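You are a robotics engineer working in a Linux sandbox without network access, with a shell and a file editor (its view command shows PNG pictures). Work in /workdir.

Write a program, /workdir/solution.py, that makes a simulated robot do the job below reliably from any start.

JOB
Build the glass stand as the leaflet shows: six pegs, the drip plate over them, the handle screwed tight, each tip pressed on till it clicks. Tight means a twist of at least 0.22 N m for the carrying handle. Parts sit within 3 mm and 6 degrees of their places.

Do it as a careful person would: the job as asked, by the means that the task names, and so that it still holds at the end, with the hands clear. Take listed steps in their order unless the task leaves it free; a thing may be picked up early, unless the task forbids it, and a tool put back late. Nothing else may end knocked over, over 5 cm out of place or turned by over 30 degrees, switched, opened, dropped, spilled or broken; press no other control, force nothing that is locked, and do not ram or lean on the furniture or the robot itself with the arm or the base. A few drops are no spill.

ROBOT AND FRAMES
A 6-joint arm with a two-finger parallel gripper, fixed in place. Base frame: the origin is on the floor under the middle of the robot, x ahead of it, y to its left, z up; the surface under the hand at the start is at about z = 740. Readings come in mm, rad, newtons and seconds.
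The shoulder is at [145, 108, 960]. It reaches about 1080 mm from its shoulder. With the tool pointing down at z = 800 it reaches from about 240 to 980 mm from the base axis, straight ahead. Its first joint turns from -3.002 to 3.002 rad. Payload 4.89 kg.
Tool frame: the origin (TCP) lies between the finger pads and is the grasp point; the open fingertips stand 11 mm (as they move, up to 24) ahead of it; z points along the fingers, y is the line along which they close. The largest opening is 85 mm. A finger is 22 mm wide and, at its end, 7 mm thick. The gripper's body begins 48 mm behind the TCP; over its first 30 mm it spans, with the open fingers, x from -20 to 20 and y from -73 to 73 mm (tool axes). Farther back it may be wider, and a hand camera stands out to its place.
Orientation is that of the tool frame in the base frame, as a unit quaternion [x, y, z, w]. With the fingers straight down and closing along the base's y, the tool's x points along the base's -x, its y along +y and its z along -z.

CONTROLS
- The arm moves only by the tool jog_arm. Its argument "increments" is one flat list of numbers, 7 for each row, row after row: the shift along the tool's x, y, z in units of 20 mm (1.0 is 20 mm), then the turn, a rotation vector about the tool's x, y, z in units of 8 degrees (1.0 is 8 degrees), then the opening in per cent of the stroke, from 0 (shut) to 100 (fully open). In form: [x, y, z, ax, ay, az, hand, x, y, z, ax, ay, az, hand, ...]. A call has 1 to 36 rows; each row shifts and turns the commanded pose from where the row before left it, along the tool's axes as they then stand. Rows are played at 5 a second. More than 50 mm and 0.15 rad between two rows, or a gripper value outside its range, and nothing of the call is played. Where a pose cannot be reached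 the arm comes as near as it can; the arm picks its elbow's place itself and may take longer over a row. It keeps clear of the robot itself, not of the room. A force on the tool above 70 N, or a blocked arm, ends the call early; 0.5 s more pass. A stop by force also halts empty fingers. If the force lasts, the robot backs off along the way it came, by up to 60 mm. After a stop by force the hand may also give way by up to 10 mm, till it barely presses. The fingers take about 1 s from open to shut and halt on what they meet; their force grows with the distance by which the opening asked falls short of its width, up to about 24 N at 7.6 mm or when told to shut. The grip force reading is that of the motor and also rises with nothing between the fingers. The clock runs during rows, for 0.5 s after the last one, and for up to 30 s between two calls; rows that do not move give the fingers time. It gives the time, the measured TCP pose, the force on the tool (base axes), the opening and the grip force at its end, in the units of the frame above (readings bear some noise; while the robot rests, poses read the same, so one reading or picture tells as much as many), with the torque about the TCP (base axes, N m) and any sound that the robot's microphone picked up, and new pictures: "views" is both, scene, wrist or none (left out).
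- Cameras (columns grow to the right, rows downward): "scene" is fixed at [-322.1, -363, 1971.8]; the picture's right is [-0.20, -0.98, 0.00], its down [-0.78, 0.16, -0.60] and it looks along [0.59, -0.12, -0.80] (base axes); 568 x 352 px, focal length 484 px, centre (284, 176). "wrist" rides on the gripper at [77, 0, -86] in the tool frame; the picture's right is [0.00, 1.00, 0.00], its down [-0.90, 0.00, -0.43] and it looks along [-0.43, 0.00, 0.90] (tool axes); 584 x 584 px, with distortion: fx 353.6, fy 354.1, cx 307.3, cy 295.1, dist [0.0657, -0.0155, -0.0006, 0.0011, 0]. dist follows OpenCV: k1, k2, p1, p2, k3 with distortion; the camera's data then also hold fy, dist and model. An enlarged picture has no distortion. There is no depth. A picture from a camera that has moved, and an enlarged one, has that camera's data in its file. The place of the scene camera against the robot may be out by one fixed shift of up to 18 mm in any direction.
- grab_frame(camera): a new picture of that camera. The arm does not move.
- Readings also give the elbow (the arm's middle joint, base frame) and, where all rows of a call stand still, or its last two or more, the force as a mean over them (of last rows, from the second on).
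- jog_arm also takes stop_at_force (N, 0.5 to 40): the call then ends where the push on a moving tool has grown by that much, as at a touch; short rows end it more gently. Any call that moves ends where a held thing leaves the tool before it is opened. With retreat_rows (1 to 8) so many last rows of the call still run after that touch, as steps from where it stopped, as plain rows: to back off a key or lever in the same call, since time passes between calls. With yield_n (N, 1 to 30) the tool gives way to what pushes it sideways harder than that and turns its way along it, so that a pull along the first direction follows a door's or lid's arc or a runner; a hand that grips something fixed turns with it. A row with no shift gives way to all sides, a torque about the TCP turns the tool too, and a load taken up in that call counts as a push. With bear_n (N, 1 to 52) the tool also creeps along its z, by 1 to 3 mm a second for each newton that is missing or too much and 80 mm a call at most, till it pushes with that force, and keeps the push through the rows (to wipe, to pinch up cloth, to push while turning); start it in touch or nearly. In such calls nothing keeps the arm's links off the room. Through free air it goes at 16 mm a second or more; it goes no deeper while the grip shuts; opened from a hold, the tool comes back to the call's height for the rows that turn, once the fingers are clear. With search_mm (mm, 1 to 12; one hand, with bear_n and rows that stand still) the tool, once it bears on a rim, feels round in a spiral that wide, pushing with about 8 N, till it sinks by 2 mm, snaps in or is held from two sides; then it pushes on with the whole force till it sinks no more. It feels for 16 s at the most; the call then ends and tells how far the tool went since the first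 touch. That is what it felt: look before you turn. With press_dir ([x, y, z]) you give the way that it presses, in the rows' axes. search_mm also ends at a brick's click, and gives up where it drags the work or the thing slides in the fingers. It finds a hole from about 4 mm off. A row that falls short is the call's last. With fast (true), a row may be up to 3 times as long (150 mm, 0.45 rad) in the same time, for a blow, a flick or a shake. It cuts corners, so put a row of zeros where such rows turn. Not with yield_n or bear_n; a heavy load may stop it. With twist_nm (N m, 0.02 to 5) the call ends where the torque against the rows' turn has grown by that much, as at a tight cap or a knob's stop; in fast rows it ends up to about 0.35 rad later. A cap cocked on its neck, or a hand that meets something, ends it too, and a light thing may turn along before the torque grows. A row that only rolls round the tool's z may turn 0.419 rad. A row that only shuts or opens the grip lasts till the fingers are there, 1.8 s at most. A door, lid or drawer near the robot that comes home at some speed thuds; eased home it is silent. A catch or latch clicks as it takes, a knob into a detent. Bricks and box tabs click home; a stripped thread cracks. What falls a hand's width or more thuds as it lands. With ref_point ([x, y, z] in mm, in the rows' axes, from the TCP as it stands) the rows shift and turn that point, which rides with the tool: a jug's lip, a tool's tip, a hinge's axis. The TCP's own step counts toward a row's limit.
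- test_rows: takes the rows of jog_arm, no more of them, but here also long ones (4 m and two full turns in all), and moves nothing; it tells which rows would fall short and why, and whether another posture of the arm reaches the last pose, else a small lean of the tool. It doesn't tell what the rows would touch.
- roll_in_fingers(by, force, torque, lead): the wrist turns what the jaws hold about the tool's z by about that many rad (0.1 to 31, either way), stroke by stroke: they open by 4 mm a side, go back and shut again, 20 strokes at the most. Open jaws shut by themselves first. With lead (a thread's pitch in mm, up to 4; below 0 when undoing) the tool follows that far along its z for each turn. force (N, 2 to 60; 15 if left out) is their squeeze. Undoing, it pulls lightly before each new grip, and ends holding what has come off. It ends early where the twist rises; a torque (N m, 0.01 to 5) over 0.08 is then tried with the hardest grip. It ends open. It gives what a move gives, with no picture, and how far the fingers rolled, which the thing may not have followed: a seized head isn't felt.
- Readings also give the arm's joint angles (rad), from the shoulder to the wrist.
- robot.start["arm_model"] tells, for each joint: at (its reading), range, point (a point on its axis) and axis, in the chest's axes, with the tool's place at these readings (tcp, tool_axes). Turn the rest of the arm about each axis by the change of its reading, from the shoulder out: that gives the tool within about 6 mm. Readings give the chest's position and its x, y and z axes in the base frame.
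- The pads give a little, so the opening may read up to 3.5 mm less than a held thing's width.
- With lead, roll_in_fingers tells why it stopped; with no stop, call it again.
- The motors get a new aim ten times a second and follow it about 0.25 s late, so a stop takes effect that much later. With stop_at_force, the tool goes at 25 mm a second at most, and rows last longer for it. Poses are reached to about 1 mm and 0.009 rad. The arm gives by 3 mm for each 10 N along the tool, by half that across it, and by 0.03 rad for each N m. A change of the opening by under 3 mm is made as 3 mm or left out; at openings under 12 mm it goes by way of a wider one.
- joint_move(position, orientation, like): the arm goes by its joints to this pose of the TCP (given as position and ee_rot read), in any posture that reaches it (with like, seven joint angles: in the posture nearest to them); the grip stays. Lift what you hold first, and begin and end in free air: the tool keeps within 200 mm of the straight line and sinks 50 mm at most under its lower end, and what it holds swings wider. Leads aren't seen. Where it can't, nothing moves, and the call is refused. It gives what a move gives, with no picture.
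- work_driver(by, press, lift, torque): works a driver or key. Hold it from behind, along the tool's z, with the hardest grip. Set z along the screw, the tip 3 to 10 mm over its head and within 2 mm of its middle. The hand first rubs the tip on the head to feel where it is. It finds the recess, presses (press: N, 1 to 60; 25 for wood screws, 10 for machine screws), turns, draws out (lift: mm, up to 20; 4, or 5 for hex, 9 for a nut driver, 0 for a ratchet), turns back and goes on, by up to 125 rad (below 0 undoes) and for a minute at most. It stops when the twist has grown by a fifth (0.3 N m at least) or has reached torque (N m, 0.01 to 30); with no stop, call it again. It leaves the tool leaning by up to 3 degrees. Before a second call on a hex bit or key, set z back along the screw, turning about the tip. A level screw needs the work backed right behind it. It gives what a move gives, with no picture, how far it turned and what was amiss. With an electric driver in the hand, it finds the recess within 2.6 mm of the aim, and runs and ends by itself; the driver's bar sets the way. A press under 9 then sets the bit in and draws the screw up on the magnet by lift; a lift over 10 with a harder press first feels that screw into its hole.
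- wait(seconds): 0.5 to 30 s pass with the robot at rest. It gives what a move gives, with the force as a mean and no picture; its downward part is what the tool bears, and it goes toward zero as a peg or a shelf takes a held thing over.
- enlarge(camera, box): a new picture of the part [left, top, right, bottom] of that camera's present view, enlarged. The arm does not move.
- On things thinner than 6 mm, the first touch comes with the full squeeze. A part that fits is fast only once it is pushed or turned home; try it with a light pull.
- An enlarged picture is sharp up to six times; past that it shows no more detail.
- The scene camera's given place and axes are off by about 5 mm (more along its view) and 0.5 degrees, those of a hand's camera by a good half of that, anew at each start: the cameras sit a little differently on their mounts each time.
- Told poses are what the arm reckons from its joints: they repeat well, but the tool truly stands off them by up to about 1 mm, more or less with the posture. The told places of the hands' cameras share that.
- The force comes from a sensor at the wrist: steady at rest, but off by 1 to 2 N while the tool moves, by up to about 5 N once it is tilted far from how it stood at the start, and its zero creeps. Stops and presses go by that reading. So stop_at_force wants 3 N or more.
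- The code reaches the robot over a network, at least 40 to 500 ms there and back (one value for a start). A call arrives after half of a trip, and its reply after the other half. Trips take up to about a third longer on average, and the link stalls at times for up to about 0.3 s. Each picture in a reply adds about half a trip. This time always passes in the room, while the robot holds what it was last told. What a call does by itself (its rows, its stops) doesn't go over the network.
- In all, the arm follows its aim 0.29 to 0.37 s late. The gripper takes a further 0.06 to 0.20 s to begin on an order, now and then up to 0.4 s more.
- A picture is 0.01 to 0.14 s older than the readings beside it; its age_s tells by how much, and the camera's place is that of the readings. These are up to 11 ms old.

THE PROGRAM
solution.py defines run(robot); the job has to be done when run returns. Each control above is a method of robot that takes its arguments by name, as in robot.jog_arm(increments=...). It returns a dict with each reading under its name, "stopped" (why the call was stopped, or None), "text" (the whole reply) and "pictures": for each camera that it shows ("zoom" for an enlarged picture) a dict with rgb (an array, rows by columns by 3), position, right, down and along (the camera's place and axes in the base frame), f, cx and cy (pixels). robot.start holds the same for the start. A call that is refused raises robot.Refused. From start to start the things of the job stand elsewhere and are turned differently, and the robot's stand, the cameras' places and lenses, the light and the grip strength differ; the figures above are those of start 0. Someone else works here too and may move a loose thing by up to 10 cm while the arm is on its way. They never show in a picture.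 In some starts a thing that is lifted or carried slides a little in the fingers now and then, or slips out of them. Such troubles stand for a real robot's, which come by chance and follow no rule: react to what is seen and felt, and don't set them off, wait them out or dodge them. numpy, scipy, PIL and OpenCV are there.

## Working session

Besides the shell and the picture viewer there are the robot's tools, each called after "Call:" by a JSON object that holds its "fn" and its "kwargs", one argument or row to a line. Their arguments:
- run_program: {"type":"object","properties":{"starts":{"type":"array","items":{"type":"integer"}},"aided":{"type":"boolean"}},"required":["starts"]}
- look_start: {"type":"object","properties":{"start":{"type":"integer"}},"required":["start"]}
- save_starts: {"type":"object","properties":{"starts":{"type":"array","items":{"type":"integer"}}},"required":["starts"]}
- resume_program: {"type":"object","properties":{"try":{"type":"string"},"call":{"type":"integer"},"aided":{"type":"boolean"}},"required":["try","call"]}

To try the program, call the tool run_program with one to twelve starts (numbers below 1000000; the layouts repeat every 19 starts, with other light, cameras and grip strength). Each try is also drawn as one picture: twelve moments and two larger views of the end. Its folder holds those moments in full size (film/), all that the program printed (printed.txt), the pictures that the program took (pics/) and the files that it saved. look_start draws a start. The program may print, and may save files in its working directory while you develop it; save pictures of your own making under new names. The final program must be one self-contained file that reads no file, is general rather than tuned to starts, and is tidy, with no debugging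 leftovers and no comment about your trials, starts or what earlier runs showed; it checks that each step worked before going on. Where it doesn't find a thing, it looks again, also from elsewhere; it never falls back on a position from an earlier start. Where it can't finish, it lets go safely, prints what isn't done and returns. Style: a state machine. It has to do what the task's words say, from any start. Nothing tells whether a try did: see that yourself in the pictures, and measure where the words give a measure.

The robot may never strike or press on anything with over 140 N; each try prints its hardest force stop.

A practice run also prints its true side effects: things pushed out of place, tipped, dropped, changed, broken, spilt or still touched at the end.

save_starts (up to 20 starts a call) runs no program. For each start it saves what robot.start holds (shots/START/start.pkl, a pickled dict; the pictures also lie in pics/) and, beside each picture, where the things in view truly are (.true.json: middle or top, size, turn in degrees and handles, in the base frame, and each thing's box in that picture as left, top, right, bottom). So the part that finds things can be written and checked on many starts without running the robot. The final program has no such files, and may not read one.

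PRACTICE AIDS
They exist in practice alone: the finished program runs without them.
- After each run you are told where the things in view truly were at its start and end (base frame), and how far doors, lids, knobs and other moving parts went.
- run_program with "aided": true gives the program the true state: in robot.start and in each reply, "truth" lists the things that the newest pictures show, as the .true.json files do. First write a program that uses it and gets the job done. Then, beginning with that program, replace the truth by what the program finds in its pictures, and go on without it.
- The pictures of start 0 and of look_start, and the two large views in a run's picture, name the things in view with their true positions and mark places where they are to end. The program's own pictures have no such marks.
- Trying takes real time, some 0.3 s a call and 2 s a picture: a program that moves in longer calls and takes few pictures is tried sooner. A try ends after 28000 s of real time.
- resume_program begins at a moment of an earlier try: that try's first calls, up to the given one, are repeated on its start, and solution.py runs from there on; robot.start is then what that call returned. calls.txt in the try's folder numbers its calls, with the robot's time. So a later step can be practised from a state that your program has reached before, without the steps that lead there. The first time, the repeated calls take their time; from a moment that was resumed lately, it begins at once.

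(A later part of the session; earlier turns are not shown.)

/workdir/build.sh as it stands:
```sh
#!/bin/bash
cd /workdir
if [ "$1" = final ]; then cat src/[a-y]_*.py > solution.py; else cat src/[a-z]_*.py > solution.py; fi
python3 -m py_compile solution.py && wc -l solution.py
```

```bash
cd /workdir && cat src/z_dev.py exp.sh fin.py lg.sh
```

```text
# ================= DEV ONLY =================
import pickle, traceback, time
np.set_printoptions(suppress=True, precision=2, linewidth=200)
LOG = open('log.txt', 'w', buffering=1)
def log(*a): print(*a, file=LOG)
class Spy:
    def __init__(s, r): s.r = r; s.start = r.start; s.Refused = r.Refused; s.n = 0; s.truth = None; s.clock = 0; s.rec = []
    def __getattr__(s, name):
        def call(**k):
            s.n += 1
            o = getattr(s.r, name)(**k)
            s.clock = o.get('clock', s.clock)
            skip = ('clock','position','ee_rot','contact_force','wrist_torque','grip_width','gripper_force','joint angles','elbow','chest','joints allow','truth','mean force')
            txt = ' ; '.join(l for l in o['text'].split('\n') if not l.startswith(skip))[:330]
            opts = {a: b for a, b in k.items() if a not in ('increments', 'press_dir')}
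            if name == 'jog_arm':
                log(f"  #{s.n} [{s.clock}] {len(k['increments'])//7}r g{k['increments'][-1]:.0f} {opts or ''} p{o['position']} F{o['contact_force']} Tz{o['wrist_torque'][2]} w{o['grip_width']} j6 {o['joint angles'][-1]} {txt.replace('the commanded pose now lies on the row','').replace('the force on the tool changed by as much as was asked','touch')}")
            elif name == 'test_rows':
                if 'would fall short' in o['text'][:20]: log(f"  #{s.n} TEST {txt}")
            elif name == 'grab_frame':
                s.truth = o.get('truth'); log(f"  #{s.n} pic")
                pic = dict(o['pictures'][k['camera']]); pic.pop('rgb'); s.rec.append(dict(n=s.n, cam=k['camera'], pic=pic, truth=s.truth, p=JOB.arm.tool.p, R=JOB.arm.tool.R, w=JOB.arm.width, mount=JOB.arm.mount, state=STATE[0], hold=None if JOB.held is None else (JOB.held.kind.name, JOB.hold.p, JOB.hold.R)))
            else: log(f"  #{s.n} {name} {opts} {txt}")
            return o
        return call
NAMES = {PEG: 'chrome peg', PLATE: 'drip plate', HANDLE: 'carrying handle', TIP: 'peg tip', BASE: 'glass stand base'}
STATE = ['']
def near(kind, pose):
    T = [t for t in SPY.truth or [] if t['name'] == NAMES[kind]]
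    if not T: return ''
    c = pose.at(31 if kind is BASE else kind.length / 2); t = min(T, key=lambda t: np.linalg.norm(c - t['centre']))
    return f"err{c - t['centre']} tilt {math.degrees(pose.lean):.1f}/{t['tilt']}"
def wrap_state(name):
    f = getattr(Job, name)
    def g(self):
        STATE[0] = name; t = time.process_time()
        if name != 'choose': log(f"== {name} #{SPY.n} [{SPY.clock}]", self.target.kind.name + str(self.target.middle.round()) if name == 'fetch' else '')
        try: r = f(self)
        except Trouble as e: log('!! TROUBLE', name, e); raise
        except SPY.Refused as e: log('!! REFUSED', name, e); raise
        b = self.bench
        if name == 'calibrate': log('  table', round(b.table, 2), 'base', b.base.p, near(BASE, b.base), 'mount', self.arm.mount[:3], self.arm.mount[3:] * 1000)
        if name == 'survey': log('  fitted', {k.name: sorted(v) for k, v in b.fitted.items()}, 'loose', [(t.kind.name, *t.middle.round().astype(int).tolist(), round(math.degrees(t.pose.lean))) for t in b.loose], 'missing', [k.name for k in STEPS if b.short_of(k)], 'base', b.base.p, near(BASE, b.base), 'cpu', round(time.process_time() - t, 1))
        return r
    setattr(Job, name, g)
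for st in State:
    if st is not State.END: wrap_state(st.value)
_fit = fit_part
def fit_part(views, pieces, guess, *a, **k):
    pose, q = _fit(views, pieces, guess, *a, **k)
    kind = next((kd for kd in NAMES if kd.shape is pieces), None)
    if STATE[0] not in ('survey', 'locate'):
        h = JOB.arm.tool.inverse() @ pose
        log(f"  fit {kind.name if kind else '?'} q{q:.2f} d{pose.p - guess.p} tool{h.p} ax{h.axis[:2] * 1000}", near(kind, pose) if kind else '')
    return pose, q
DROPS = []
STOP = None
_travel = Job.travel; COUNT = {}
def travel(self, stances, hover=0.0, opening=None):
    if self.held is not None and self.held is not COUNT.get('last') and stances:
        COUNT['last'] = self.held; name = self.held.kind.name; COUNT[name] = COUNT.get(name, 0) + 1
        for nm, nth, lift, part, tilt in DROPS:
            if nm == name and nth == COUNT[name]:
                arm = self.arm; arm.move(arm.stance.raised(lift), pace=0.5)
                if part or tilt: arm.move(replace(arm.stance.shifted(at_height(stances[0].p - arm.stance.p, 0) * part), tilt=arm.stance.tilt + tilt), pace=0.5)
                arm.set_opening(self.grip.width + 12); arm.move(arm.stance.raised(40)); arm.set_opening(0); log('TEST DROP', nm, nth, lift, part, tilt)
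                raise Trouble('test drop')
    return _travel(self, stances, hover, opening)
Job.travel = travel
_choose = Job.choose
def choose(self):
    if STOP and not self.bench.vacant(STOP) and self.surveyed_for is not STOP: return State.END
    return _choose(self)
Job.choose = choose
#EXP
def run(robot):
    global JOB, SPY
    SPY = Spy(robot); JOB = Job(SPY)
    try: JOB.run()
    except Exception: traceback.print_exc(); log(traceback.format_exc())
    finally: pickle.dump(SPY.rec, open('rec.pkl', 'wb'))
    log('END troubles', JOB.troubles, 'calls', SPY.n, 'clock', SPY.clock, 'cpu', round(time.process_time()))
#!/bin/bash
cd /workdir; ./build.sh; python3 - "$1" <<'P'
import sys
s=open('solution.py').read().replace('#EXP',sys.argv[1]); open('solution.py','w').write(s)
P
import sys,glob,pickle,re,numpy as np
for d in sorted(sum((glob.glob(f'/workdir/runs/{a}') for a in sys.argv[1:]),[])):
    try: R=pickle.load(open(d+'/rec.pkl','rb'))
    except Exception as e: print(d,e); continue
    txt=open(d+'/log.txt').read(); out=''
    T=[t for r in R[-4:] for t in r['truth'] or []]
    for nm in ('peg tip','chrome peg','drip plate','carrying handle'):
        u={tuple(np.round(np.array(t['centre'])/20)):t for t in T if t['name']==nm}
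        out+=f" {nm.split()[-1]} "+','.join(f"{t['tilt']}" for t in u.values())
    seg=''.join(re.findall(r'== tighten.*?(?=\n==)',txt,re.S)); tz=[float(x) for x in re.findall(r'Tz(-?[\d.]+)',seg)]
    print(d.split('/')[-1],out,'| Tz',tz[-9:],'|',re.findall(r'END.*',txt))
#!/bin/bash
# lg.sh run pattern before after
grep -m${5:-1} -B$3 -A$4 "$2" runs/$1/log.txt | sed "s/'stop_at_force'/saf/; s/; the commanded pose is now the measured one//; s/; 's line, as far along as the tool got//; s/'bear_n'/bear/; s/stopped in row/st/" | cut -c1-${W:-200}
```

```bash
cd /workdir && ./build.sh && grep -n "^DROPS\|^STOP" solution.py
```

```text
1687 solution.py
1661:DROPS = []
1662:STOP = None
```

Call:
{"fn": "run_program", "kwargs": {
  "starts": [114,115,116,117,118,119,120,121,122,123]
}}

```text
start 114: the program ran to its end; ended at 771 s after 367 calls; force stops 0; side effects: none; picture: runs/020_start114/film.png
truly, at the start (base frame, mm): chrome peg middle [363.0, -624.0, 813.0], turned -135.0 degrees; chrome peg middle [328.0, -660.0, 813.0], turned -135.0 degrees; chrome peg middle [292.0, -695.0, 813.0], turned -135.0 degrees; chrome peg middle [398.0, -660.0, 813.0], turned -135.0 degrees; chrome peg middle [363.0, -695.0, 813.0], turned -135.0 degrees; chrome peg middle [328.0, -730.0, 813.0], turned -135.0 degrees; drip plate middle [831.0, -278.0, 752.0], turned -35.0 degrees; carrying handle middle [649.0, -358.0, 758.0], turned -30.0 degrees; peg tip middle [273.0, -464.0, 750.0], turned -64.0 degrees; peg tip middle [247.0, -573.0, 750.0], turned 100.0 degrees; peg tip middle [373.0, -560.0, 750.0], turned 111.0 degrees; peg tip middle [393.0, -345.0, 750.0], turned -33.0 degrees; peg tip middle [213.0, -474.0, 750.0], turned -151.0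 degrees; glass stand base middle [494.0, -465.0, 771.0], turned -135.0 degrees
truly, at the end (base frame, mm): chrome peg middle [557.0, -402.0, 813.0], turned -134.0 degrees; chrome peg middle [580.0, -488.0, 813.0], turned -135.0 degrees; chrome peg middle [517.0, -552.0, 813.0], turned -135.0 degrees; chrome peg middle [470.0, -378.0, 813.0], turned -135.0 degrees; chrome peg middle [407.0, -442.0, 813.0], turned -135.0 degrees; chrome peg middle [430.0, -529.0, 813.0], turned -135.0 degrees; drip plate middle [494.0, -465.0, 778.0], turned -15.0 degrees; carrying handle middle [494.0, -465.0, 865.0], turned 86.0 degrees; peg tip middle [557.0, -402.0, 878.0], turned 57.0 degrees; peg tip middle [430.0, -529.0, 878.0], turned -80.0 degrees; peg tip middle [580.0, -489.0, 878.0], turned 51.0 degrees; peg tip middle [517.0, -552.0, 878.0], turned -94.0 degrees; peg tip middle [407.0, -442.0, 878.0], turned -47.0 degrees; peg tip middle [470.0, -378.0, 878.0], turned 118.0 degrees
The glass stand is built.

start 115: the program ran to its end; ended at 842 s after 394 calls; force stops 0; side effects: none; picture: runs/020_start115/film.png
truly, at the start (base frame, mm): chrome peg middle [398.0, -589.0, 813.0], turned -135.0 degrees; chrome peg middle [363.0, -624.0, 813.0], turned -135.0 degrees; chrome peg middle [327.0, -660.0, 813.0], turned -135.0 degrees; chrome peg middle [433.0, -624.0, 813.0], turned -135.0 degrees; chrome peg middle [398.0, -660.0, 813.0], turned -135.0 degrees; chrome peg middle [363.0, -695.0, 813.0], turned -135.0 degrees; drip plate middle [744.0, -129.0, 752.0], turned -173.0 degrees; carrying handle middle [319.0, -473.0, 758.0], turned 172.0 degrees; peg tip middle [434.0, -810.0, 750.0], turned 89.0 degrees; peg tip middle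 [578.0, -224.0, 750.0], turned 43.0 degrees; peg tip middle [501.0, -607.0, 750.0], turned -137.0 degrees; peg tip middle [213.0, -505.0, 750.0], turned 112.0 degrees; peg tip middle [154.0, -523.0, 750.0], turned 124.0 degrees; peg tip middle [501.0, -711.0, 750.0], turned -30.0 degrees; glass stand base middle [529.0, -430.0, 771.0], turned -135.0 degrees
truly, at the end (base frame, mm): chrome peg middle [592.0, -366.0, 813.0], turned -135.0 degrees; chrome peg middle [615.0, -453.0, 813.0], turned -135.0 degrees; chrome peg middle [552.0, -516.0, 813.0], turned -135.0 degrees; chrome peg middle [505.0, -343.0, 813.0], turned -135.0 degrees; chrome peg middle [442.0, -407.0, 813.0], turned -135.0 degrees; chrome peg middle [465.0, -494.0, 813.0], turned -135.0 degrees; drip plate middle [528.0, -430.0, 778.0], turned 165.0 degrees; carrying handle middle [529.0, -430.0, 865.0], turned 179.0 degrees; peg tip middle [442.0, -407.0, 878.0], turned 104.0 degrees; peg tip middle [552.0, -516.0, 878.0], turned -16.0 degrees; peg tip middle [615.0, -453.0, 878.0], turned -168.0 degrees; peg tip middle [465.0, -494.0, 878.0], turned -68.0 degrees; peg tip middle [505.0, -343.0, 878.0], turned 47.0 degrees; peg tip middle [592.0, -366.0, 878.0], turned 134.0 degrees
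fetch: the fingers met something on their way to the handle
The glass stand is built.

start 116: the program ran to its end; ended at 711 s after 363 calls; force stops 0; side effects: none; picture: runs/020_start116/film.png
truly, at the start (base frame, mm): chrome peg middle [433.0, -624.0, 813.0], turned -135.0 degrees; chrome peg middle [398.0, -660.0, 813.0], turned -135.0 degrees; chrome peg middle [363.0, -695.0, 813.0], turned -135.0 degrees; chrome peg middle [469.0, -660.0, 813.0], turned -135.0 degrees; chrome peg middle [433.0, -695.0, 813.0], turned -135.0 degrees; chrome peg middle [398.0, -730.0, 813.0], turned -135.0 degrees; drip plate middle [747.0, -276.0, 752.0], turned 139.0 degrees; carrying handle middle [457.0, -274.0, 752.0], turned -133.0 degrees; peg tip middle [425.0, -350.0, 750.0], turned -82.0 degrees; peg tip middle [296.0, -515.0, 750.0], turned -138.0 degrees; peg tip middle [302.0, -575.0, 750.0], turned 94.0 degrees; peg tip middle [352.0, -531.0, 750.0], turned 85.0 degrees; peg tip middle [423.0, -546.0, 750.0], turned -119.0 degrees; peg tip middle [264.0, -658.0, 750.0], turned -173.0 degrees
truly, at the end (base frame, mm): chrome peg middle [628.0, -402.0, 813.0], turned -135.0 degrees; chrome peg middle [651.0, -488.0, 813.0], turned -135.0 degrees; chrome peg middle [587.0, -552.0, 813.0], turned -135.0 degrees; chrome peg middle [541.0, -379.0, 813.0], turned -135.0 degrees; chrome peg middle [477.0, -442.0, 813.0], turned -135.0 degrees; chrome peg middle [501.0, -529.0, 813.0], turned -135.0 degrees; drip plate middle [564.0, -465.0, 778.0], turned 165.0 degrees; carrying handle middle [564.0, -465.0, 865.0], turned -149.0 degrees; peg tip middle [587.0, -552.0, 878.0], turned -143.0 degrees; peg tip middle [501.0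, -529.0, 878.0], turned 42.0 degrees; peg tip middle [541.0, -379.0, 878.0], turned 19.0 degrees; peg tip middle [628.0, -402.0, 878.0], turned -169.0 degrees; peg tip middle [651.0, -488.0, 878.0], turned 166.0 degrees; peg tip middle [477.0, -442.0, 878.0], turned -158.0 degrees
The glass stand is built.

start 117: the program ran to its end; ended at 784 s after 370 calls; force stops 0; side effects: none; picture: runs/020_start117/film.png
truly, at the start (base frame, mm): chrome peg middle [434.0, -624.0, 813.0], turned -135.0 degrees; chrome peg middle [398.0, -660.0, 813.0], turned -135.0 degrees; chrome peg middle [363.0, -695.0, 813.0], turned -135.0 degrees; chrome peg middle [469.0, -660.0, 813.0], turned -135.0 degrees; chrome peg middle [434.0, -695.0, 813.0], turned -135.0 degrees; chrome peg middle [398.0, -730.0, 813.0], turned -135.0 degrees; drip plate middle [862.0, -249.0, 752.0], turned 86.0 degrees; carrying handle middle [737.0, -409.0, 758.0], turned 131.0 degrees; peg tip middle [591.0, -654.0, 750.0], turned 40.0 degrees; peg tip middle [392.0, -564.0, 750.0], turned 102.0 degrees; peg tip middle [540.0, -287.0, 750.0], turned 163.0 degrees; peg tip middle [272.0, -748.0, 750.0], turned -75.0 degrees; peg tip middle [329.0, -617.0, 750.0], turned 19.0 degrees; peg tip middle [293.0, -455.0, 750.0], turned -116.0 degrees
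truly, at the end (base frame, mm): chrome peg middle [628.0, -402.0, 813.0], turned -135.0 degrees; chrome peg middle [651.0, -488.0, 813.0], turned -135.0 degrees; chrome peg middle [587.0, -552.0, 813.0], turned -135.0 degrees; chrome peg middle [541.0, -378.0, 813.0], turned -135.0 degrees; chrome peg middle [477.0, -442.0, 813.0], turned -135.0 degrees; chrome peg middle [501.0, -529.0, 813.0], turned -135.0 degrees; drip plate middle [563.0, -465.0, 778.0], turned 105.0 degrees; carrying handle middle [564.0, -465.0, 865.0], turned -169.0 degrees; peg tip middle [587.0, -552.0, 878.0], turned -19.0 degrees; peg tip middle [628.0, -402.0, 878.0], turned -138.0 degrees; peg tip middle [651.0, -488.0, 878.0], turned 117.0 degrees; peg tip middle [477.0, -442.0, 878.0], turned -60.0 degrees; peg tip middle [541.0, -378.0, 878.0], turned -55.0 degrees; peg tip middle [501.0, -529.0, 878.0], turned 64.0 degrees
The glass stand is built.

start 118: the program ran to its end; ended at 785 s after 382 calls; force stops 0; side effects: none; picture: runs/020_start118/film.png
truly, at the start (base frame, mm): chrome peg middle [398.0, -660.0, 813.0], turned -135.0 degrees; chrome peg middle [363.0, -695.0, 813.0], turned -135.0 degrees; chrome peg middle [328.0, -730.0, 813.0], turned -135.0 degrees; chrome peg middle [434.0, -695.0, 813.0], turned -135.0 degrees; chrome peg middle [398.0, -730.0, 813.0], turned -135.0 degrees; chrome peg middle [363.0, -766.0, 813.0], turned -135.0 degrees; drip plate middle [728.0, -286.0, 752.0], turned 96.0 degrees; carrying handle middle [344.0, -419.0, 758.0], turned -169.0 degrees; peg tip middle [230.0, -676.0, 750.0], turned -163.0 degrees; peg tip middle [328.0, -510.0, 750.0], turned 115.0 degrees; peg tip middle [563.0,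 -666.0, 750.0], turned 7.0 degrees; peg tip middle [227.0, -569.0, 750.0], turned -17.0 degrees; peg tip middle [313.0, -644.0, 750.0], turned -101.0 degrees; peg tip middle [395.0, -868.0, 750.0], turned -146.0 degrees
truly, at the end (base frame, mm): chrome peg middle [593.0, -433.0, 813.0], turned -135.0 degrees; chrome peg middle [616.0, -520.0, 813.0], turned -134.0 degrees; chrome peg middle [552.0, -583.0, 813.0], turned -135.0 degrees; chrome peg middle [506.0, -409.0, 813.0], turned -135.0 degrees; chrome peg middle [442.0, -473.0, 813.0], turned -135.0 degrees; chrome peg middle [465.0, -560.0, 813.0], turned -135.0 degrees; drip plate middle [530.0, -497.0, 778.0], turned 105.0 degrees; carrying handle middle [529.0, -496.0, 865.0], turned -176.0 degrees; peg tip middle [506.0, -409.0, 878.0], turned 122.0 degrees; peg tip middle [552.0, -583.0, 878.0], turned 52.0 degrees; peg tip middle [616.0, -520.0, 878.0], turned -53.0 degrees; peg tip middle [465.0, -560.0, 878.0], turned 162.0 degrees; peg tip middle [593.0, -433.0, 878.0], turned 20.0 degrees; peg tip middle [442.0, -473.0, 878.0], turned -128.0 degrees
The glass stand is built.

start 119: the program ran to its end; ended at 786 s after 371 calls; force stops 0; side effects: none; picture: runs/020_start119/film.png
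truly, at the start (base frame, mm): chrome peg middle [433.0, -624.0, 813.0], turned -135.0 degrees; chrome peg middle [398.0, -660.0, 813.0], turned -135.0 degrees; chrome peg middle [363.0, -695.0, 813.0], turned -135.0 degrees; chrome peg middle [469.0, -660.0, 813.0], turned -135.0 degrees; chrome peg middle [433.0, -695.0, 813.0], turned -135.0 degrees; chrome peg middle [398.0, -730.0, 813.0], turned -135.0 degrees; drip plate middle [729.0, -203.0, 752.0], turned 37.0 degrees; carrying handle middle [434.0, -401.0, 758.0], turned -136.0 degrees; peg tip middle [185.0, -617.0, 750.0], turned 83.0 degrees; peg tip middle [529.0, -275.0, 750.0], turned -4.0 degrees; peg tip middle [317.0, -515.0, 750.0], turned -174.0 degrees; peg tip middle [417.0, -790.0, 750.0], turned 104.0 degrees; peg tip middle [326.0, -416.0, 750.0], turned -180.0 degrees; peg tip middle [244.0, -482.0, 750.0], turned -110.0 degrees; glass stand base middle [564.0, -465.0, 771.0], turned -135.0 degrees
truly, at the end (base frame, mm): chrome peg middle [628.0, -402.0, 813.0], turned -135.0 degrees; chrome peg middle [652.0, -489.0, 813.0], turned -135.0 degrees; chrome peg middle [588.0, -552.0, 813.0], turned -135.0 degrees; chrome peg middle [541.0, -378.0, 813.0], turned -135.0 degrees; chrome peg middle [478.0, -442.0, 813.0], turned -135.0 degrees; chrome peg middle [501.0, -529.0, 813.0], turned -135.0 degrees; drip plate middle [565.0, -465.0, 778.0], turned 45.0 degrees; carrying handle middle [564.0, -465.0, 865.0], turned -147.0 degrees; peg tip middle [477.0, -442.0, 878.0], turned 174.0 degrees; peg tip middle [652.0, -489.0, 878.0], turned -34.0 degrees; peg tip middle [629.0, -402.0, 878.0], turned -55.0 degrees; peg tip middle [541.0, -378.0, 878.0], turned -76.0 degrees;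 peg tip middle [588.0, -552.0, 878.0], turned 122.0 degrees; peg tip middle [501.0, -529.0, 878.0], turned 67.0 degrees
The glass stand is built.

start 120: the program ran to its end; ended at 787 s after 378 calls; force stops 0; side effects: none; picture: runs/020_start120/film.png
truly, at the start (base frame, mm): chrome peg middle [363.0, -695.0, 813.0], turned -135.0 degrees; chrome peg middle [328.0, -730.0, 813.0], turned -135.0 degrees; chrome peg middle [292.0, -766.0, 813.0], turned -135.0 degrees; chrome peg middle [398.0, -730.0, 813.0], turned -135.0 degrees; chrome peg middle [363.0, -766.0, 813.0], turned -135.0 degrees; chrome peg middle [328.0, -801.0, 813.0], turned -135.0 degrees; drip plate middle [791.0, -268.0, 752.0], turned -173.0 degrees; carrying handle middle [560.0, -371.0, 758.0], turned -44.0 degrees; peg tip middle [454.0, -374.0, 750.0], turned 163.0 degrees; peg tip middle [335.0, -615.0, 750.0], turned -51.0 degrees; peg tip middle [276.0, -655.0, 750.0], turned -32.0 degrees; peg tip middle [472.0, -723.0, 750.0], turned -49.0 degrees; peg tip middle [577.0, -665.0, 750.0], turned -59.0 degrees; peg tip middle [187.0, -660.0, 750.0], turned 110.0 degrees
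truly, at the end (base frame, mm): chrome peg middle [557.0, -472.0, 813.0], turned -135.0 degrees; chrome peg middle [581.0, -559.0, 813.0], turned -135.0 degrees; chrome peg middle [517.0, -623.0, 813.0], turned -136.0 degrees; chrome peg middle [471.0, -449.0, 813.0], turned -135.0 degrees; chrome peg middle [406.0, -512.0, 813.0], turned -136.0 degrees; chrome peg middle [430.0, -599.0, 813.0], turned -136.0 degrees; drip plate middle [493.0, -536.0, 778.0], turned 165.0 degrees; carrying handle middle [494.0, -536.0, 865.0], turned -4.0 degrees; peg tip middle [581.0, -559.0, 878.0], turned -78.0 degrees; peg tip middle [430.0, -599.0, 878.0], turned -170.0 degrees; peg tip middle [406.0, -512.0, 878.0], turned 88.0 degrees; peg tip middle [557.0, -472.0, 878.0], turned 147.0 degrees; peg tip middle [517.0, -623.0, 878.0], turned 121.0 degrees; peg tip middle [470.0, -449.0, 878.0], turned 80.0 degrees
The glass stand is built.

start 121: the program ran to its end; ended at 734 s after 364 calls; force stops 0; side effects: none; picture: runs/020_start121/film.png
truly, at the start (base frame, mm): chrome peg middle [398.0, -589.0, 813.0], turned -135.0 degrees; chrome peg middle [363.0, -624.0, 813.0], turned -135.0 degrees; chrome peg middle [328.0, -660.0, 813.0], turned -135.0 degrees; chrome peg middle [434.0, -624.0, 813.0], turned -135.0 degrees; chrome peg middle [398.0, -660.0, 813.0], turned -135.0 degrees; chrome peg middle [363.0, -695.0, 813.0], turned -135.0 degrees; drip plate middle [760.0, -218.0, 752.0], turned -48.0 degrees; carrying handle middle [410.0, -246.0, 752.0], turned 50.0 degrees; peg tip middle [253.0, -410.0, 750.0], turned -162.0 degrees; peg tip middle [139.0, -576.0, 750.0], turned 31.0 degrees; peg tip middle [172.0, -716.0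, 750.0], turned 53.0 degrees; peg tip middle [370.0, -378.0, 750.0], turned 179.0 degrees; peg tip middle [315.0, -404.0, 750.0], turned 54.0 degrees; peg tip middle [462.0, -575.0, 750.0], turned -7.0 degrees; glass stand base middle [529.0, -430.0, 771.0], turned -135.0 degrees; leaflet middle [680.0, -691.0, 873.0], turned -125.0 degrees
truly, at the end (base frame, mm): chrome peg middle [592.0, -366.0, 813.0], turned -135.0 degrees; chrome peg middle [616.0, -453.0, 813.0], turned -135.0 degrees; chrome peg middle [552.0, -517.0, 813.0], turned -135.0 degrees; chrome peg middle [506.0, -343.0, 813.0], turned -135.0 degrees; chrome peg middle [442.0, -407.0, 813.0], turned -135.0 degrees; chrome peg middle [465.0, -493.0, 813.0], turned -135.0 degrees; drip plate middle [529.0, -430.0, 778.0], turned -75.0 degrees; carrying handle middle [529.0, -430.0, 865.0], turned -178.0 degrees; peg tip middle [465.0, -493.0, 878.0], turned 18.0 degrees; peg tip middle [506.0, -343.0, 878.0], turned -45.0 degrees; peg tip middle [442.0, -407.0, 878.0], turned 68.0 degrees; peg tip middle [552.0, -517.0, 878.0], turned 85.0 degrees; peg tip middle [592.0, -366.0, 879.0], turned 173.0 degrees; peg tip middle [616.0, -453.0, 878.0], turned -71.0 degrees
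The glass stand is built.

start 122: the program ran to its end; ended at 938 s after 430 calls; force stops 2, the hardest at 231 N; side effects: pressed on drinks bench with the arm or base; picture: runs/020_start122/film.png
truly, at the start (base frame, mm): chrome peg middle [328.0, -518.0, 813.0], turned -135.0 degrees; chrome peg middle [292.0, -554.0, 813.0], turned -135.0 degrees; chrome peg middle [257.0, -589.0, 813.0], turned -135.0 degrees; chrome peg middle [363.0, -554.0, 813.0], turned -135.0 degrees; chrome peg middle [328.0, -589.0, 813.0], turned -135.0 degrees; chrome peg middle [292.0, -624.0, 813.0], turned -135.0 degrees; drip plate middle [610.0, -76.0, 752.0], turned -155.0 degrees; carrying handle middle [371.0, -207.0, 758.0], turned -1.0 degrees; peg tip middle [70.0, -588.0, 750.0], turned 72.0 degrees; peg tip middle [340.0, -683.0, 750.0], turned -137.0 degrees; peg tip middle [300.0, -288.0, 750.0], turned 171.0 degrees; peg tip middle [333.0, -446.0, 750.0], turned -72.0 degrees; peg tip middle [264.0, -336.0, 750.0], turned 29.0 degrees; peg tip middle [293.0, -402.0, 750.0], turned 53.0 degrees
truly, at the end (base frame, mm): chrome peg middle [522.0, -296.0, 813.0], turned -134.0 degrees; chrome peg middle [545.0, -383.0, 813.0], turned -135.0 degrees; chrome peg middle [481.0, -446.0, 813.0], turned -135.0 degrees; chrome peg middle [435.0, -272.0, 813.0], turned -136.0 degrees; chrome peg middle [371.0, -336.0, 813.0], turned -135.0 degrees; chrome peg middle [394.0, -423.0, 813.0], turned -135.0 degrees; drip plate middle [458.0, -360.0, 778.0], turned -135.0 degrees; carrying handle middle [458.0, -359.0, 865.0], turned -12.0 degrees; peg tip middle [371.0, -336.0, 878.0], turned 179.0 degrees; peg tip middle [435.0, -272.0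, 878.0], turned 58.0 degrees; peg tip middle [522.0, -296.0, 878.0], turned -68.0 degrees; peg tip middle [545.0, -383.0, 878.0], turned -72.0 degrees; peg tip middle [394.0, -423.0, 878.0], turned -127.0 degrees; peg tip middle [481.0, -446.0, 878.0], turned -7.0 degrees
fetch: there is no clear way
recover: the arm did not get where it was sent (stopped in row 1: the arm was blocked; the commanded pose is now the measured one)
fetch: the fingers closed to 0.0 mm on the tip
The glass stand is built.

start 123: the program ran to its end; ended at 749 s after 385 calls; force stops 0; side effects: none; picture: runs/020_start123/film.png
truly, at the start (base frame, mm): chrome peg middle [433.0, -554.0, 813.0], turned -135.0 degrees; chrome peg middle [398.0, -589.0, 813.0], turned -135.0 degrees; chrome peg middle [363.0, -624.0, 813.0], turned -135.0 degrees; chrome peg middle [469.0, -589.0, 813.0], turned -135.0 degrees; chrome peg middle [433.0, -624.0, 813.0], turned -135.0 degrees; chrome peg middle [398.0, -660.0, 813.0], turned -135.0 degrees; drip plate middle [664.0, -128.0, 752.0], turned -120.0 degrees; carrying handle middle [366.0, -280.0, 758.0], turned -152.0 degrees; peg tip middle [243.0, -456.0, 750.0], turned 104.0 degrees; peg tip middle [382.0, -718.0, 750.0], turned 138.0 degrees; peg tip middle [438.0, -795.0, 750.0], turned -4.0 degrees; peg tip middle [413.0, -339.0, 750.0], turned -148.0 degrees; peg tip middle [382.0, -410.0, 750.0], turned -50.0 degrees; peg tip middle [331.0, -535.0, 750.0], turned -163.0 degrees
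truly, at the end (base frame, mm): chrome peg middle [628.0, -331.0, 813.0], turned -135.0 degrees; chrome peg middle [651.0, -418.0, 813.0], turned -135.0 degrees; chrome peg middle [587.0, -482.0, 813.0], turned -135.0 degrees; chrome peg middle [541.0, -308.0, 813.0], turned -136.0 degrees; chrome peg middle [477.0, -371.0, 813.0], turned -135.0 degrees; chrome peg middle [500.0, -458.0, 813.0], turned -135.0 degrees; drip plate middle [564.0, -394.0, 778.0], turned -135.0 degrees; carrying handle middle [564.0, -394.0, 865.0], turned -159.0 degrees; peg tip middle [500.0, -458.0, 878.0], turned -76.0 degrees; peg tip middle [541.0, -308.0, 878.0], turned 46.0 degrees; peg tip middle [477.0, -371.0, 878.0], turned 11.0 degrees; peg tip middle [651.0, -418.0, 879.0], turned 167.0 degrees; peg tip middle [587.0, -482.0, 878.0], turned -110.0 degrees; peg tip middle [628.0, -331.0, 878.0], turned -43.0 degrees
The glass stand is built.
```

```bash
cd /workdir; W=260 ./lg.sh 020_start122 "TROUBLE fetch there is no clear" 30 45
```

```text
== survey #156 [318.9] 
  #158 [321.4] 5r g71  p[455.5, -357.7, 884.9] F[0.2, -0.3, 0.8] Tz0.02 w60.4 j6 -1.253 
  #159 [325.5] 15r g100  p[535.2, -134.2, 1099.7] F[0.2, -0.8, 1.0] Tz0.01 w85.2 j6 -1.878 
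  #160 pic
  #162 [329.7] 12r g100  p[459.9, -304.1, 1099.0] F[-0.1, -0.4, 1.2] Tz0.03 w85.2 j6 -1.911 
  #163 pic
  #165 [334.0] 12r g100  p[332.2, -439.9, 1099.0] F[0.2, -0.4, 0.5] Tz0.02 w85.2 j6 -1.929 
  #166 pic
  #168 [338.3] 12r g100  p[166.6, -525.2, 1099.6] F[0.4, 0.0, 0.9] Tz0.02 w85.2 j6 -1.927 
  #169 pic
  fitted {'peg': [0, 1, 2, 3, 4, 5], 'drip plate': [0], 'handle': [], 'tip': []} loose [('handle', 372, -207, 759, 89), ('tip', 342, -682, 750, 0), ('tip', 72, -588, 750, 0), ('tip', 264, -336, 750, 0), ('tip', 300, -287, 750, 0), ('tip', 294, -401, 750, 0), (
== fetch #169 [338.3] handle[ 372. -207.  759.]
  #171 [343.8] 2r g100  p[166.7, -525.2, 1099.7] F[0.5, 0.0, 0.7] Tz0.01 w85.2 j6 -1.927 
  #172 [348.4] 18r g40  p[356.9, -206.7, 881.3] F[0.6, -0.4, -0.6] Tz0.04 w33.7 j6 -1.203 
  #173 pic
  fit handle q0.56 d[-0.82 -2.02  0.01] tool[-42.04  -1.78 146.84] ax[935.38  20.48] 
  #174 [351.0] 5r g40  p[355.6, -206.7, 813.4] F[0.3, -0.6, 0.1] Tz0.05 w33.7 j6 -1.192 
  #175 [352.4] 2r g40  p[357.1, -207.0, 813.4] F[0.3, -0.5, 0.3] Tz0.03 w33.7 j6 -1.189 
  #176 [353.8] 2r g40  p[357.1, -207.0, 813.4] F[0.2, -0.4, 0.4] Tz0.02 w33.7 j6 -1.189 
  #177 [356.6] 9r g40 {saf: 5} p[356.9, -207.4, 771.7] F[1.3, -0.2, -0.2] Tz0.0 w33.7 j6 -1.189 
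  #178 [358.6] 2r g0  p[356.9, -207.4, 771.7] F[1.4, -0.4, -0.3] Tz0.01 w13.6 j6 -1.189 
== set_down #178 [358.6] 
  #180 [367.3] 36r g0  p[468.2, -125.5, 895.2] F[0.1, -1.3, 4.9] Tz-0.18 w13.6 j6 -1.791 
  #181 [368.9] 3r g0  p[468.1, -125.6, 872.5] F[0.2, -1.5, 4.4] Tz-0.19 w13.6 j6 -1.791 
  #182 pic
  fit handle q0.61 d[0.13 0.17 0.38] tool[-78.72  -0.12  43.74] ax[935.65  -1.42] 
  #183 [371.3] 4r g0  p[468.2, -125.1, 839.6] F[0.6, -0.8, 5.5] Tz-0.25 w13.6 j6 -1.81 
  #184 [373.8] 11r g0 {saf: 4} p[468.3, -125.3, 828.5] F[-0.3, -1.4, 6.3] Tz-0.14 w13.6 j6 -1.81 st 8: touch
  #185 [376.8] 2r g71  p[482.0, -188.5, 809.7] F[88.4, -135.5, 92.5] Tz-1.12 w30.8 j6 -1.799 the forearm leant on something, up to 737 N ; hardest press of base, trunk or arm so far: 736 N ; stops so far: 1, the hardest at 231 N ; st 2: the force on the tool p
== fetch #185 [376.8] handle[ 468. -139.  815.]
!! TROUBLE fetch there is no clear way
== recover #185 [376.8] 
  #186 [384.1] 2r g71  p[682.9, -471.9, 958.6] F[-9.5, -18.4, 37.7] Tz0.82 w57.1 j6 -2.861 the forearm leant on something, up to 1032 N ; hardest press of base, trunk or arm so far: 929 N ; stops so far: 2, the hardest at 231 N ; st 1: the arm was blocked
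  #187 [385.0] 6r g71  p[690.0, -479.8, 948.8] F[15.7, -27.8, 53.1] Tz-0.64 w56.4 j6 -2.801 the forearm leant on something, up to 62 N ; hardest press of base, trunk or arm so far: 929 N ; stops so far: 3, the hardest at 231 N ; st 1: the arm was blocked
!! TROUBLE recover the arm did not get where it was sent (st 1: the arm was blocked)
== recover #187 [385.0] 
  #188 [389.5] 2r g88  p[693.1, -498.0, 962.8] F[4.1, -11.9, 13.5] Tz-0.16 w73.6 j6 -2.749 the forearm leant on something, up to 32 N ; hardest press of base, trunk or arm so far: 929 N ; stops so far: 4, the hardest at 231 N ; st 2: the force on the tool pass
  #189 [391.7] 6r g88  p[693.8, -492.6, 1095.9] F[-1.1, -1.2, 8.7] Tz-0.12 w74.8 j6 -2.773 hardest press of base, trunk or arm so far: 929 N ; stops so far: 4, the hardest at 231 N
== survey #189 [391.7] 
  #191 [393.4] 2r g88  p[694.5, -494.4, 1097.6] F[-0.7, -0.9, 8.8] Tz-0.16 w74.8 j6 -2.772 hardest press of base, trunk or arm so far: 929 N ; stops so far: 4, the hardest at 231 N
  #192 [399.6] 26r g100  p[535.6, -130.3, 1096.1] F[0.4, -1.0, 0.7] Tz0.03 w84.8 j6 -1.868 hardest press of base, trunk or arm so far: 929 N ; stops so far: 4, the hardest at 231 N
  #193 pic
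  #195 [403.9] 12r g100  p[460.7, -302.3, 1097.0] F[0.0, -0.1, 0.2] Tz0.03 w84.8 j6 -1.904 hardest press of base, trunk or arm so far: 929 N ; stops so far: 4, the hardest at 231 N
  #196 pic
  #198 [408.3] 12r g100  p[332.6, -439.3, 1097.8] F[0.9, -0.2, 0.8] Tz0.03 w84.8 j6 -1.927 hardest press of base, trunk or arm so far: 929 N ; stops so far: 4, the hardest at 231 N
  #199 pic
  #201 [412.5] 12r g100  p[166.8, -525.0, 1098.2] F[0.9, -0.3, 0.6] Tz0.01 w84.8 j6 -1.929 hardest press of base, trunk or arm so far: 929 N ; stops so far: 4, the hardest at 231 N
  #202 pic
  fitted {'peg': [0, 1, 2, 3, 4, 5], 'drip plate': [0], 'handle': [], 'tip': []} loose [('handle', 626, -218, 760, 90), ('tip', 342, -682, 750, 0), ('tip', 71, -588, 750, 0), ('tip', 300, -287, 750, 0), ('tip', 264, -335, 750, 0), ('tip', 294, -401, 750, 0), (
== fetch #202 [412.5] handle[ 626. -218.  760.]
  #204 [418.2] 2r g100  p[166.9, -525.0, 1098.2] F[0.8, -0.3, 0.6] Tz0.02 w84.8 j6 -1.929 hardest press of base, trunk or arm so far: 929 N ; stops so far: 4, the hardest at 231 N
  #205 [424.0] 24r g40  p[619.4, -202.4, 882.3] F[0.3, -0.5, 1.8] Tz-0.05 w34.3 j6 -2.512 hardest press of base, trunk or arm so far: 929 N ; stops so far: 4, the hardest at 231 N
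  #206 pic
  fit handle q0.66 d[ 1.14 -1.02 -0.  ] tool[ 19.95   0.08 152.83] ax[-865.66    8.63] 
  #207 [426.6] 5r g40  p[619.2, -203.5, 814.0] F[0.7, -1.0, 1.4] Tz-0.07 w34.3 j6 -2.524 hardest press of base, trunk or arm so far: 929 N ; stops so far: 4, the hardest at 231 N
  #208 [428.0] 2r g40  p[619.3, -203.5, 814.2] F[0.9, -0.8, 1.3] Tz-0.09 w34.3 j6 -2.524 hardest press of base, trunk or arm so far: 929 N ; stops so far: 4, the hardest at 231 N
  #209 [429.4] 2r g40  p[619.7, -204.7, 814.2] F[0.8, -0.6, 1.6] Tz-0.1 w34.3 j6 -2.525 hardest press of base, trunk or arm so far: 929 N ; stops so far: 4, the hardest at 231 N
  #210 [432.2] 9r g40 {saf: 5} p[619.8, -204.7, 773.4] F[0.6, -0.3, 1.2] Tz-0.08 w34.3 j6 -2.525 hardest press of base, trunk or arm so far: 929 N ; stops so far: 4, the hardest at 231 N
  #211 [434.2] 2r g0  p[619.7, -204.7, 773.4] F[0.9, -0.6, 1.5] Tz-0.07 w13.9 j6 -2.525 hardest press of base, trunk or arm so far: 929 N ; stops so far: 4, the hardest at 231 N
== set_down #211 [434.2] 
  #213 [442.8] 36r g0  p[634.6, -227.3, 951.2] F[2.3, -1.1, -1.2] Tz0.05 w13.9 j6 -0.548 hardest press of base, trunk or arm so far: 929 N ; stops so far: 4, the hardest at 231 N
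  #214 [445.4] 8r g0  p[635.1, -227.3, 876.3] F[2.5, -0.9, -0.6] Tz0.04 w13.9 j6 -0.548 hardest press of base, trunk or arm so far: 929 N ; stops so far: 4, the hardest at 231 N
  #215 pic
  fit handle q0.78 d[-4.35 -0.31  2.59] tool[72.15 -0.29 52.29] ax[-874.46   -3.04] 
  #216 [447.4] 2r g0  p[637.5, -227.6, 873.1] F[1.8, -1.0, -1.6] Tz0.04 w13.9 j6 -0.518 hardest press of base, trunk or arm so far: 929 N ; stops so far: 4, the hardest at 231 N
  #217 pic
  fit handle q0.75 d[-0.85 -0.06  0.9 ] tool[71.78 -0.36 51.11] ax[-865.89   -3.21] 
  #218 [449.7] 4r g0  p[639.8, -227.8, 839.8] F[1.5, -1.3, -1.4] Tz0.07 w13.9 j6 -0.525 hardest press of base, trunk or arm so far: 929 N ; stops so far: 4, the hardest at 231 N
  #219 [452.1] 11r g0 {saf: 4} p[640.1, -227.2, 829.1] F[2.2, -1.4, 0.1] Tz0.09 w13.9 j6 -0.524 hardest press of base, trunk or arm so far: 929 N ; stops so far: 4, the hardest at 231 N ; st 8: touch
  #220 [454.3] 2r g71  p[640.0, -227.3, 828.8] F[1.8, -1.3, -0.1] Tz0.08 w60.4 j6 -0.525 hardest press of base, trunk or arm so far: 929 N ; stops so far: 4, the hardest at 231 N
== fetch #220 [454.3] handle[ 649. -228.  815.]
  #222 [460.1] 22r g71  p[649.6, -227.1, 939.4] F[0.5, -0.2, 0.4] Tz0.05 w60.4 j6 -0.588 hardest press of base, trunk or arm so far: 929 N ; stops so far: 4, the hardest at 231 N
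  #223 pic
  fit handle q0.72 d[6.92 0.13 0.  ] tool[ -6.18  -0.84 200.14] ax[-0.  2.] 
  #225 [463.2] 6r g71  p[655.5, -227.6, 939.5] F[0.0, -0.1, 0.9] Tz0.03 w60.4 j6 -0.583 hardest press of base, trunk or arm so far: 929 N ; stops so far: 4, the hardest at 231 N
  #226 pic
```

```bash
cd /workdir && W=260 ./lg.sh 020_start115 "TROUBLE" 16 8; cat runs/020_start122/calls.txt | sed -n 1,3p
```

```text
  #163 [324.3] 13r g100  p[537.4, -369.7, 1100.5] F[0.2, 0.5, 0.0] Tz-0.02 w85.0 j6 -1.857 
  #164 pic
  #166 [328.6] 13r g100  p[383.0, -527.2, 1100.6] F[0.0, 0.5, 0.4] Tz0.0 w85.0 j6 -1.866 
  #167 pic
  #169 [332.9] 13r g100  p[185.2, -624.5, 1100.3] F[0.4, 0.6, 0.4] Tz0.0 w85.0 j6 -1.869 
  #170 pic
  fitted {'peg': [0, 1, 2, 3, 4, 5], 'drip plate': [0], 'handle': [], 'tip': []} loose [('handle', 317, -473, 758, 89), ('tip', 502, -711, 751, 0), ('tip', 578, -224, 751, 0), ('tip', 502, -606, 751, 0), ('tip', 213, -506, 751, 0), ('tip', 435, -811, 751, 0), 
== fetch #170 [332.9] handle[ 317. -473.  758.]
  #172 [337.4] 2r g100  p[185.2, -624.5, 1100.3] F[0.6, 0.5, 0.3] Tz0.01 w85.0 j6 -1.869 
  #173 [341.2] 14r g40  p[319.5, -472.5, 880.4] F[-0.4, -0.4, 1.3] Tz-0.06 w33.5 j6 -0.925 
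  #174 pic
  fit handle q0.68 d[ 0.32 -3.39  0.01] tool[  6.34  -4.16 145.03] ax[-862.09   21.11] 
  #175 [343.6] 5r g40  p[320.1, -474.8, 812.5] F[0.0, -0.4, 0.9] Tz-0.05 w33.5 j6 -0.942 
  #176 [345.0] 2r g40  p[321.0, -475.5, 812.5] F[-0.2, -0.8, 1.2] Tz-0.09 w33.5 j6 -0.941 
  #177 [346.3] 2r g40  p[321.0, -475.5, 812.5] F[0.0, -0.8, 1.4] Tz-0.09 w33.5 j6 -0.941 
  #178 [348.7] 9r g40 {saf: 5} p[321.9, -474.7, 788.6] F[0.0, 0.2, 1.9] Tz-0.08 w33.5 j6 -0.937 st 8: touch
!! TROUBLE fetch the fingers met something on their way to the handle
== recover #178 [348.7] 
  #179 [350.4] 2r g61  p[320.8, -474.3, 788.6] F[-0.3, -0.1, 0.8] Tz-0.04 w51.5 j6 -0.939 
  #180 [353.8] 12r g61  p[320.8, -474.5, 1099.5] F[0.0, -0.5, 0.5] Tz-0.09 w51.5 j6 -0.939 
== survey #180 [353.8] 
  #182 [355.4] 2r g61  p[320.9, -474.5, 1099.4] F[-0.1, -0.6, 0.5] Tz-0.09 w51.5 j6 -0.939 
  #183 [360.4] 20r g100  p[629.6, -168.9, 1100.0] F[0.1, 0.0, 0.3] Tz-0.01 w85.0 j6 -1.826 
  #184 pic
  #186 [364.7] 13r g100  p[536.7, -369.2, 1100.5] F[0.5, -0.1, -0.5] Tz0.0 w85.0 j6 -1.857 
1 1.3 s jog_arm
2 1.7 s grab_frame
3 2.2 s test_rows
```

View /workdir/runs/020_start122/film.png

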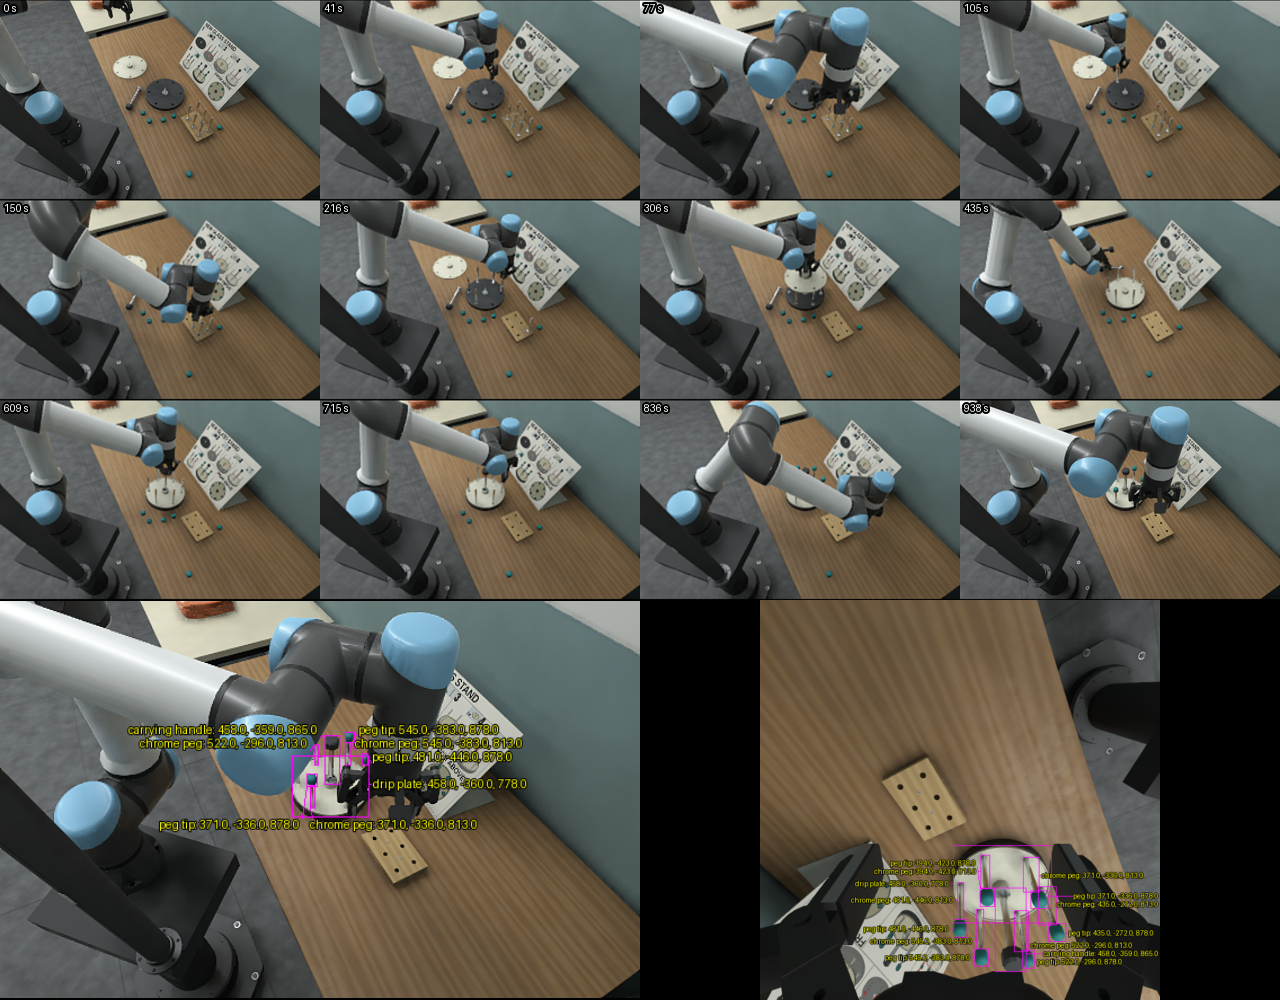

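```bash
cd /workdir && ls runs/020_start122 runs/020_start122/film; sed -n 178,190p runs/020_start122/calls.txt; grep "#18[4-6] " runs/020_start122/log.txt; cat runs/020_start122/printed.txt | head -20
```

```text
runs/020_start122:
calls.txt
film
film.png
log.txt
pics
printed.txt
rec.pkl
solution.py

runs/020_start122/film:
00_0s.png
01_41s.png
02_77s.png
03_105s.png
04_150s.png
05_216s.png
06_306s.png
07_435s.png
08_609s.png
09_715s.png
10_836s.png
11_938s.png
178 358.6 s jog_arm
179 359.1 s test_rows
180 367.3 s jog_arm
181 368.9 s jog_arm
182 369.3 s grab_frame
183 371.3 s jog_arm
184 373.8 s jog_arm
185 376.8 s jog_arm
186 384.1 s jog_arm
187 385.0 s jog_arm
188 389.5 s jog_arm
189 391.7 s jog_arm
190 392.1 s test_rows
  #184 [373.8] 11r g0 {'stop_at_force': 4} p[468.3, -125.3, 828.5] F[-0.3, -1.4, 6.3] Tz-0.14 w13.6 j6 -1.81 stopped in row 8: touch; 's line, as far along as the tool got
  #185 [376.8] 2r g71  p[482.0, -188.5, 809.7] F[88.4, -135.5, 92.5] Tz-1.12 w30.8 j6 -1.799 the forearm leant on something, up to 737 N ; hardest press of base, trunk or arm so far: 736 N ; stops so far: 1, the hardest at 231 N ; stopped in row 2: the force on the tool passed its limit at 231 N (the readings are from after the stop); the commanded pose is now the measured one
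== fetch #185 [376.8] handle[ 468. -139.  815.]
== recover #185 [376.8] 
  #186 [384.1] 2r g71  p[682.9, -471.9, 958.6] F[-9.5, -18.4, 37.7] Tz0.82 w57.1 j6 -2.861 the forearm leant on something, up to 1032 N ; hardest press of base, trunk or arm so far: 929 N ; stops so far: 2, the hardest at 231 N ; stopped in row 1: the arm was blocked; the commanded pose is now the measured one
fetch: there is no clear way
recover: the arm did not get where it was sent (stopped in row 1: the arm was blocked; the commanded pose is now the measured one)
fetch: the fingers closed to 0.0 mm on the tip
The glass stand is built.
```

```bash
cd /workdir && cat > solution.py <<'P'
import numpy as np, pickle
def run(robot):
    s = robot.start
    print(s['text'])
    print(s.get('arm_model'))
    o = robot.test_rows(increments=[0,0,0,0,0,0,0]*2); print(o['text'])
    o = robot.test_rows(increments=[0.001,0,0,0.001,0,0,70]*2); print(o['text'])
    robot.grab_frame(camera='scene')
    for i in range(2):
        o = robot.jog_arm(increments=[0,0,0,0,0,0,70.6]*2, views='scene'); print(o['text'])
P
```

```text
(no output)
```

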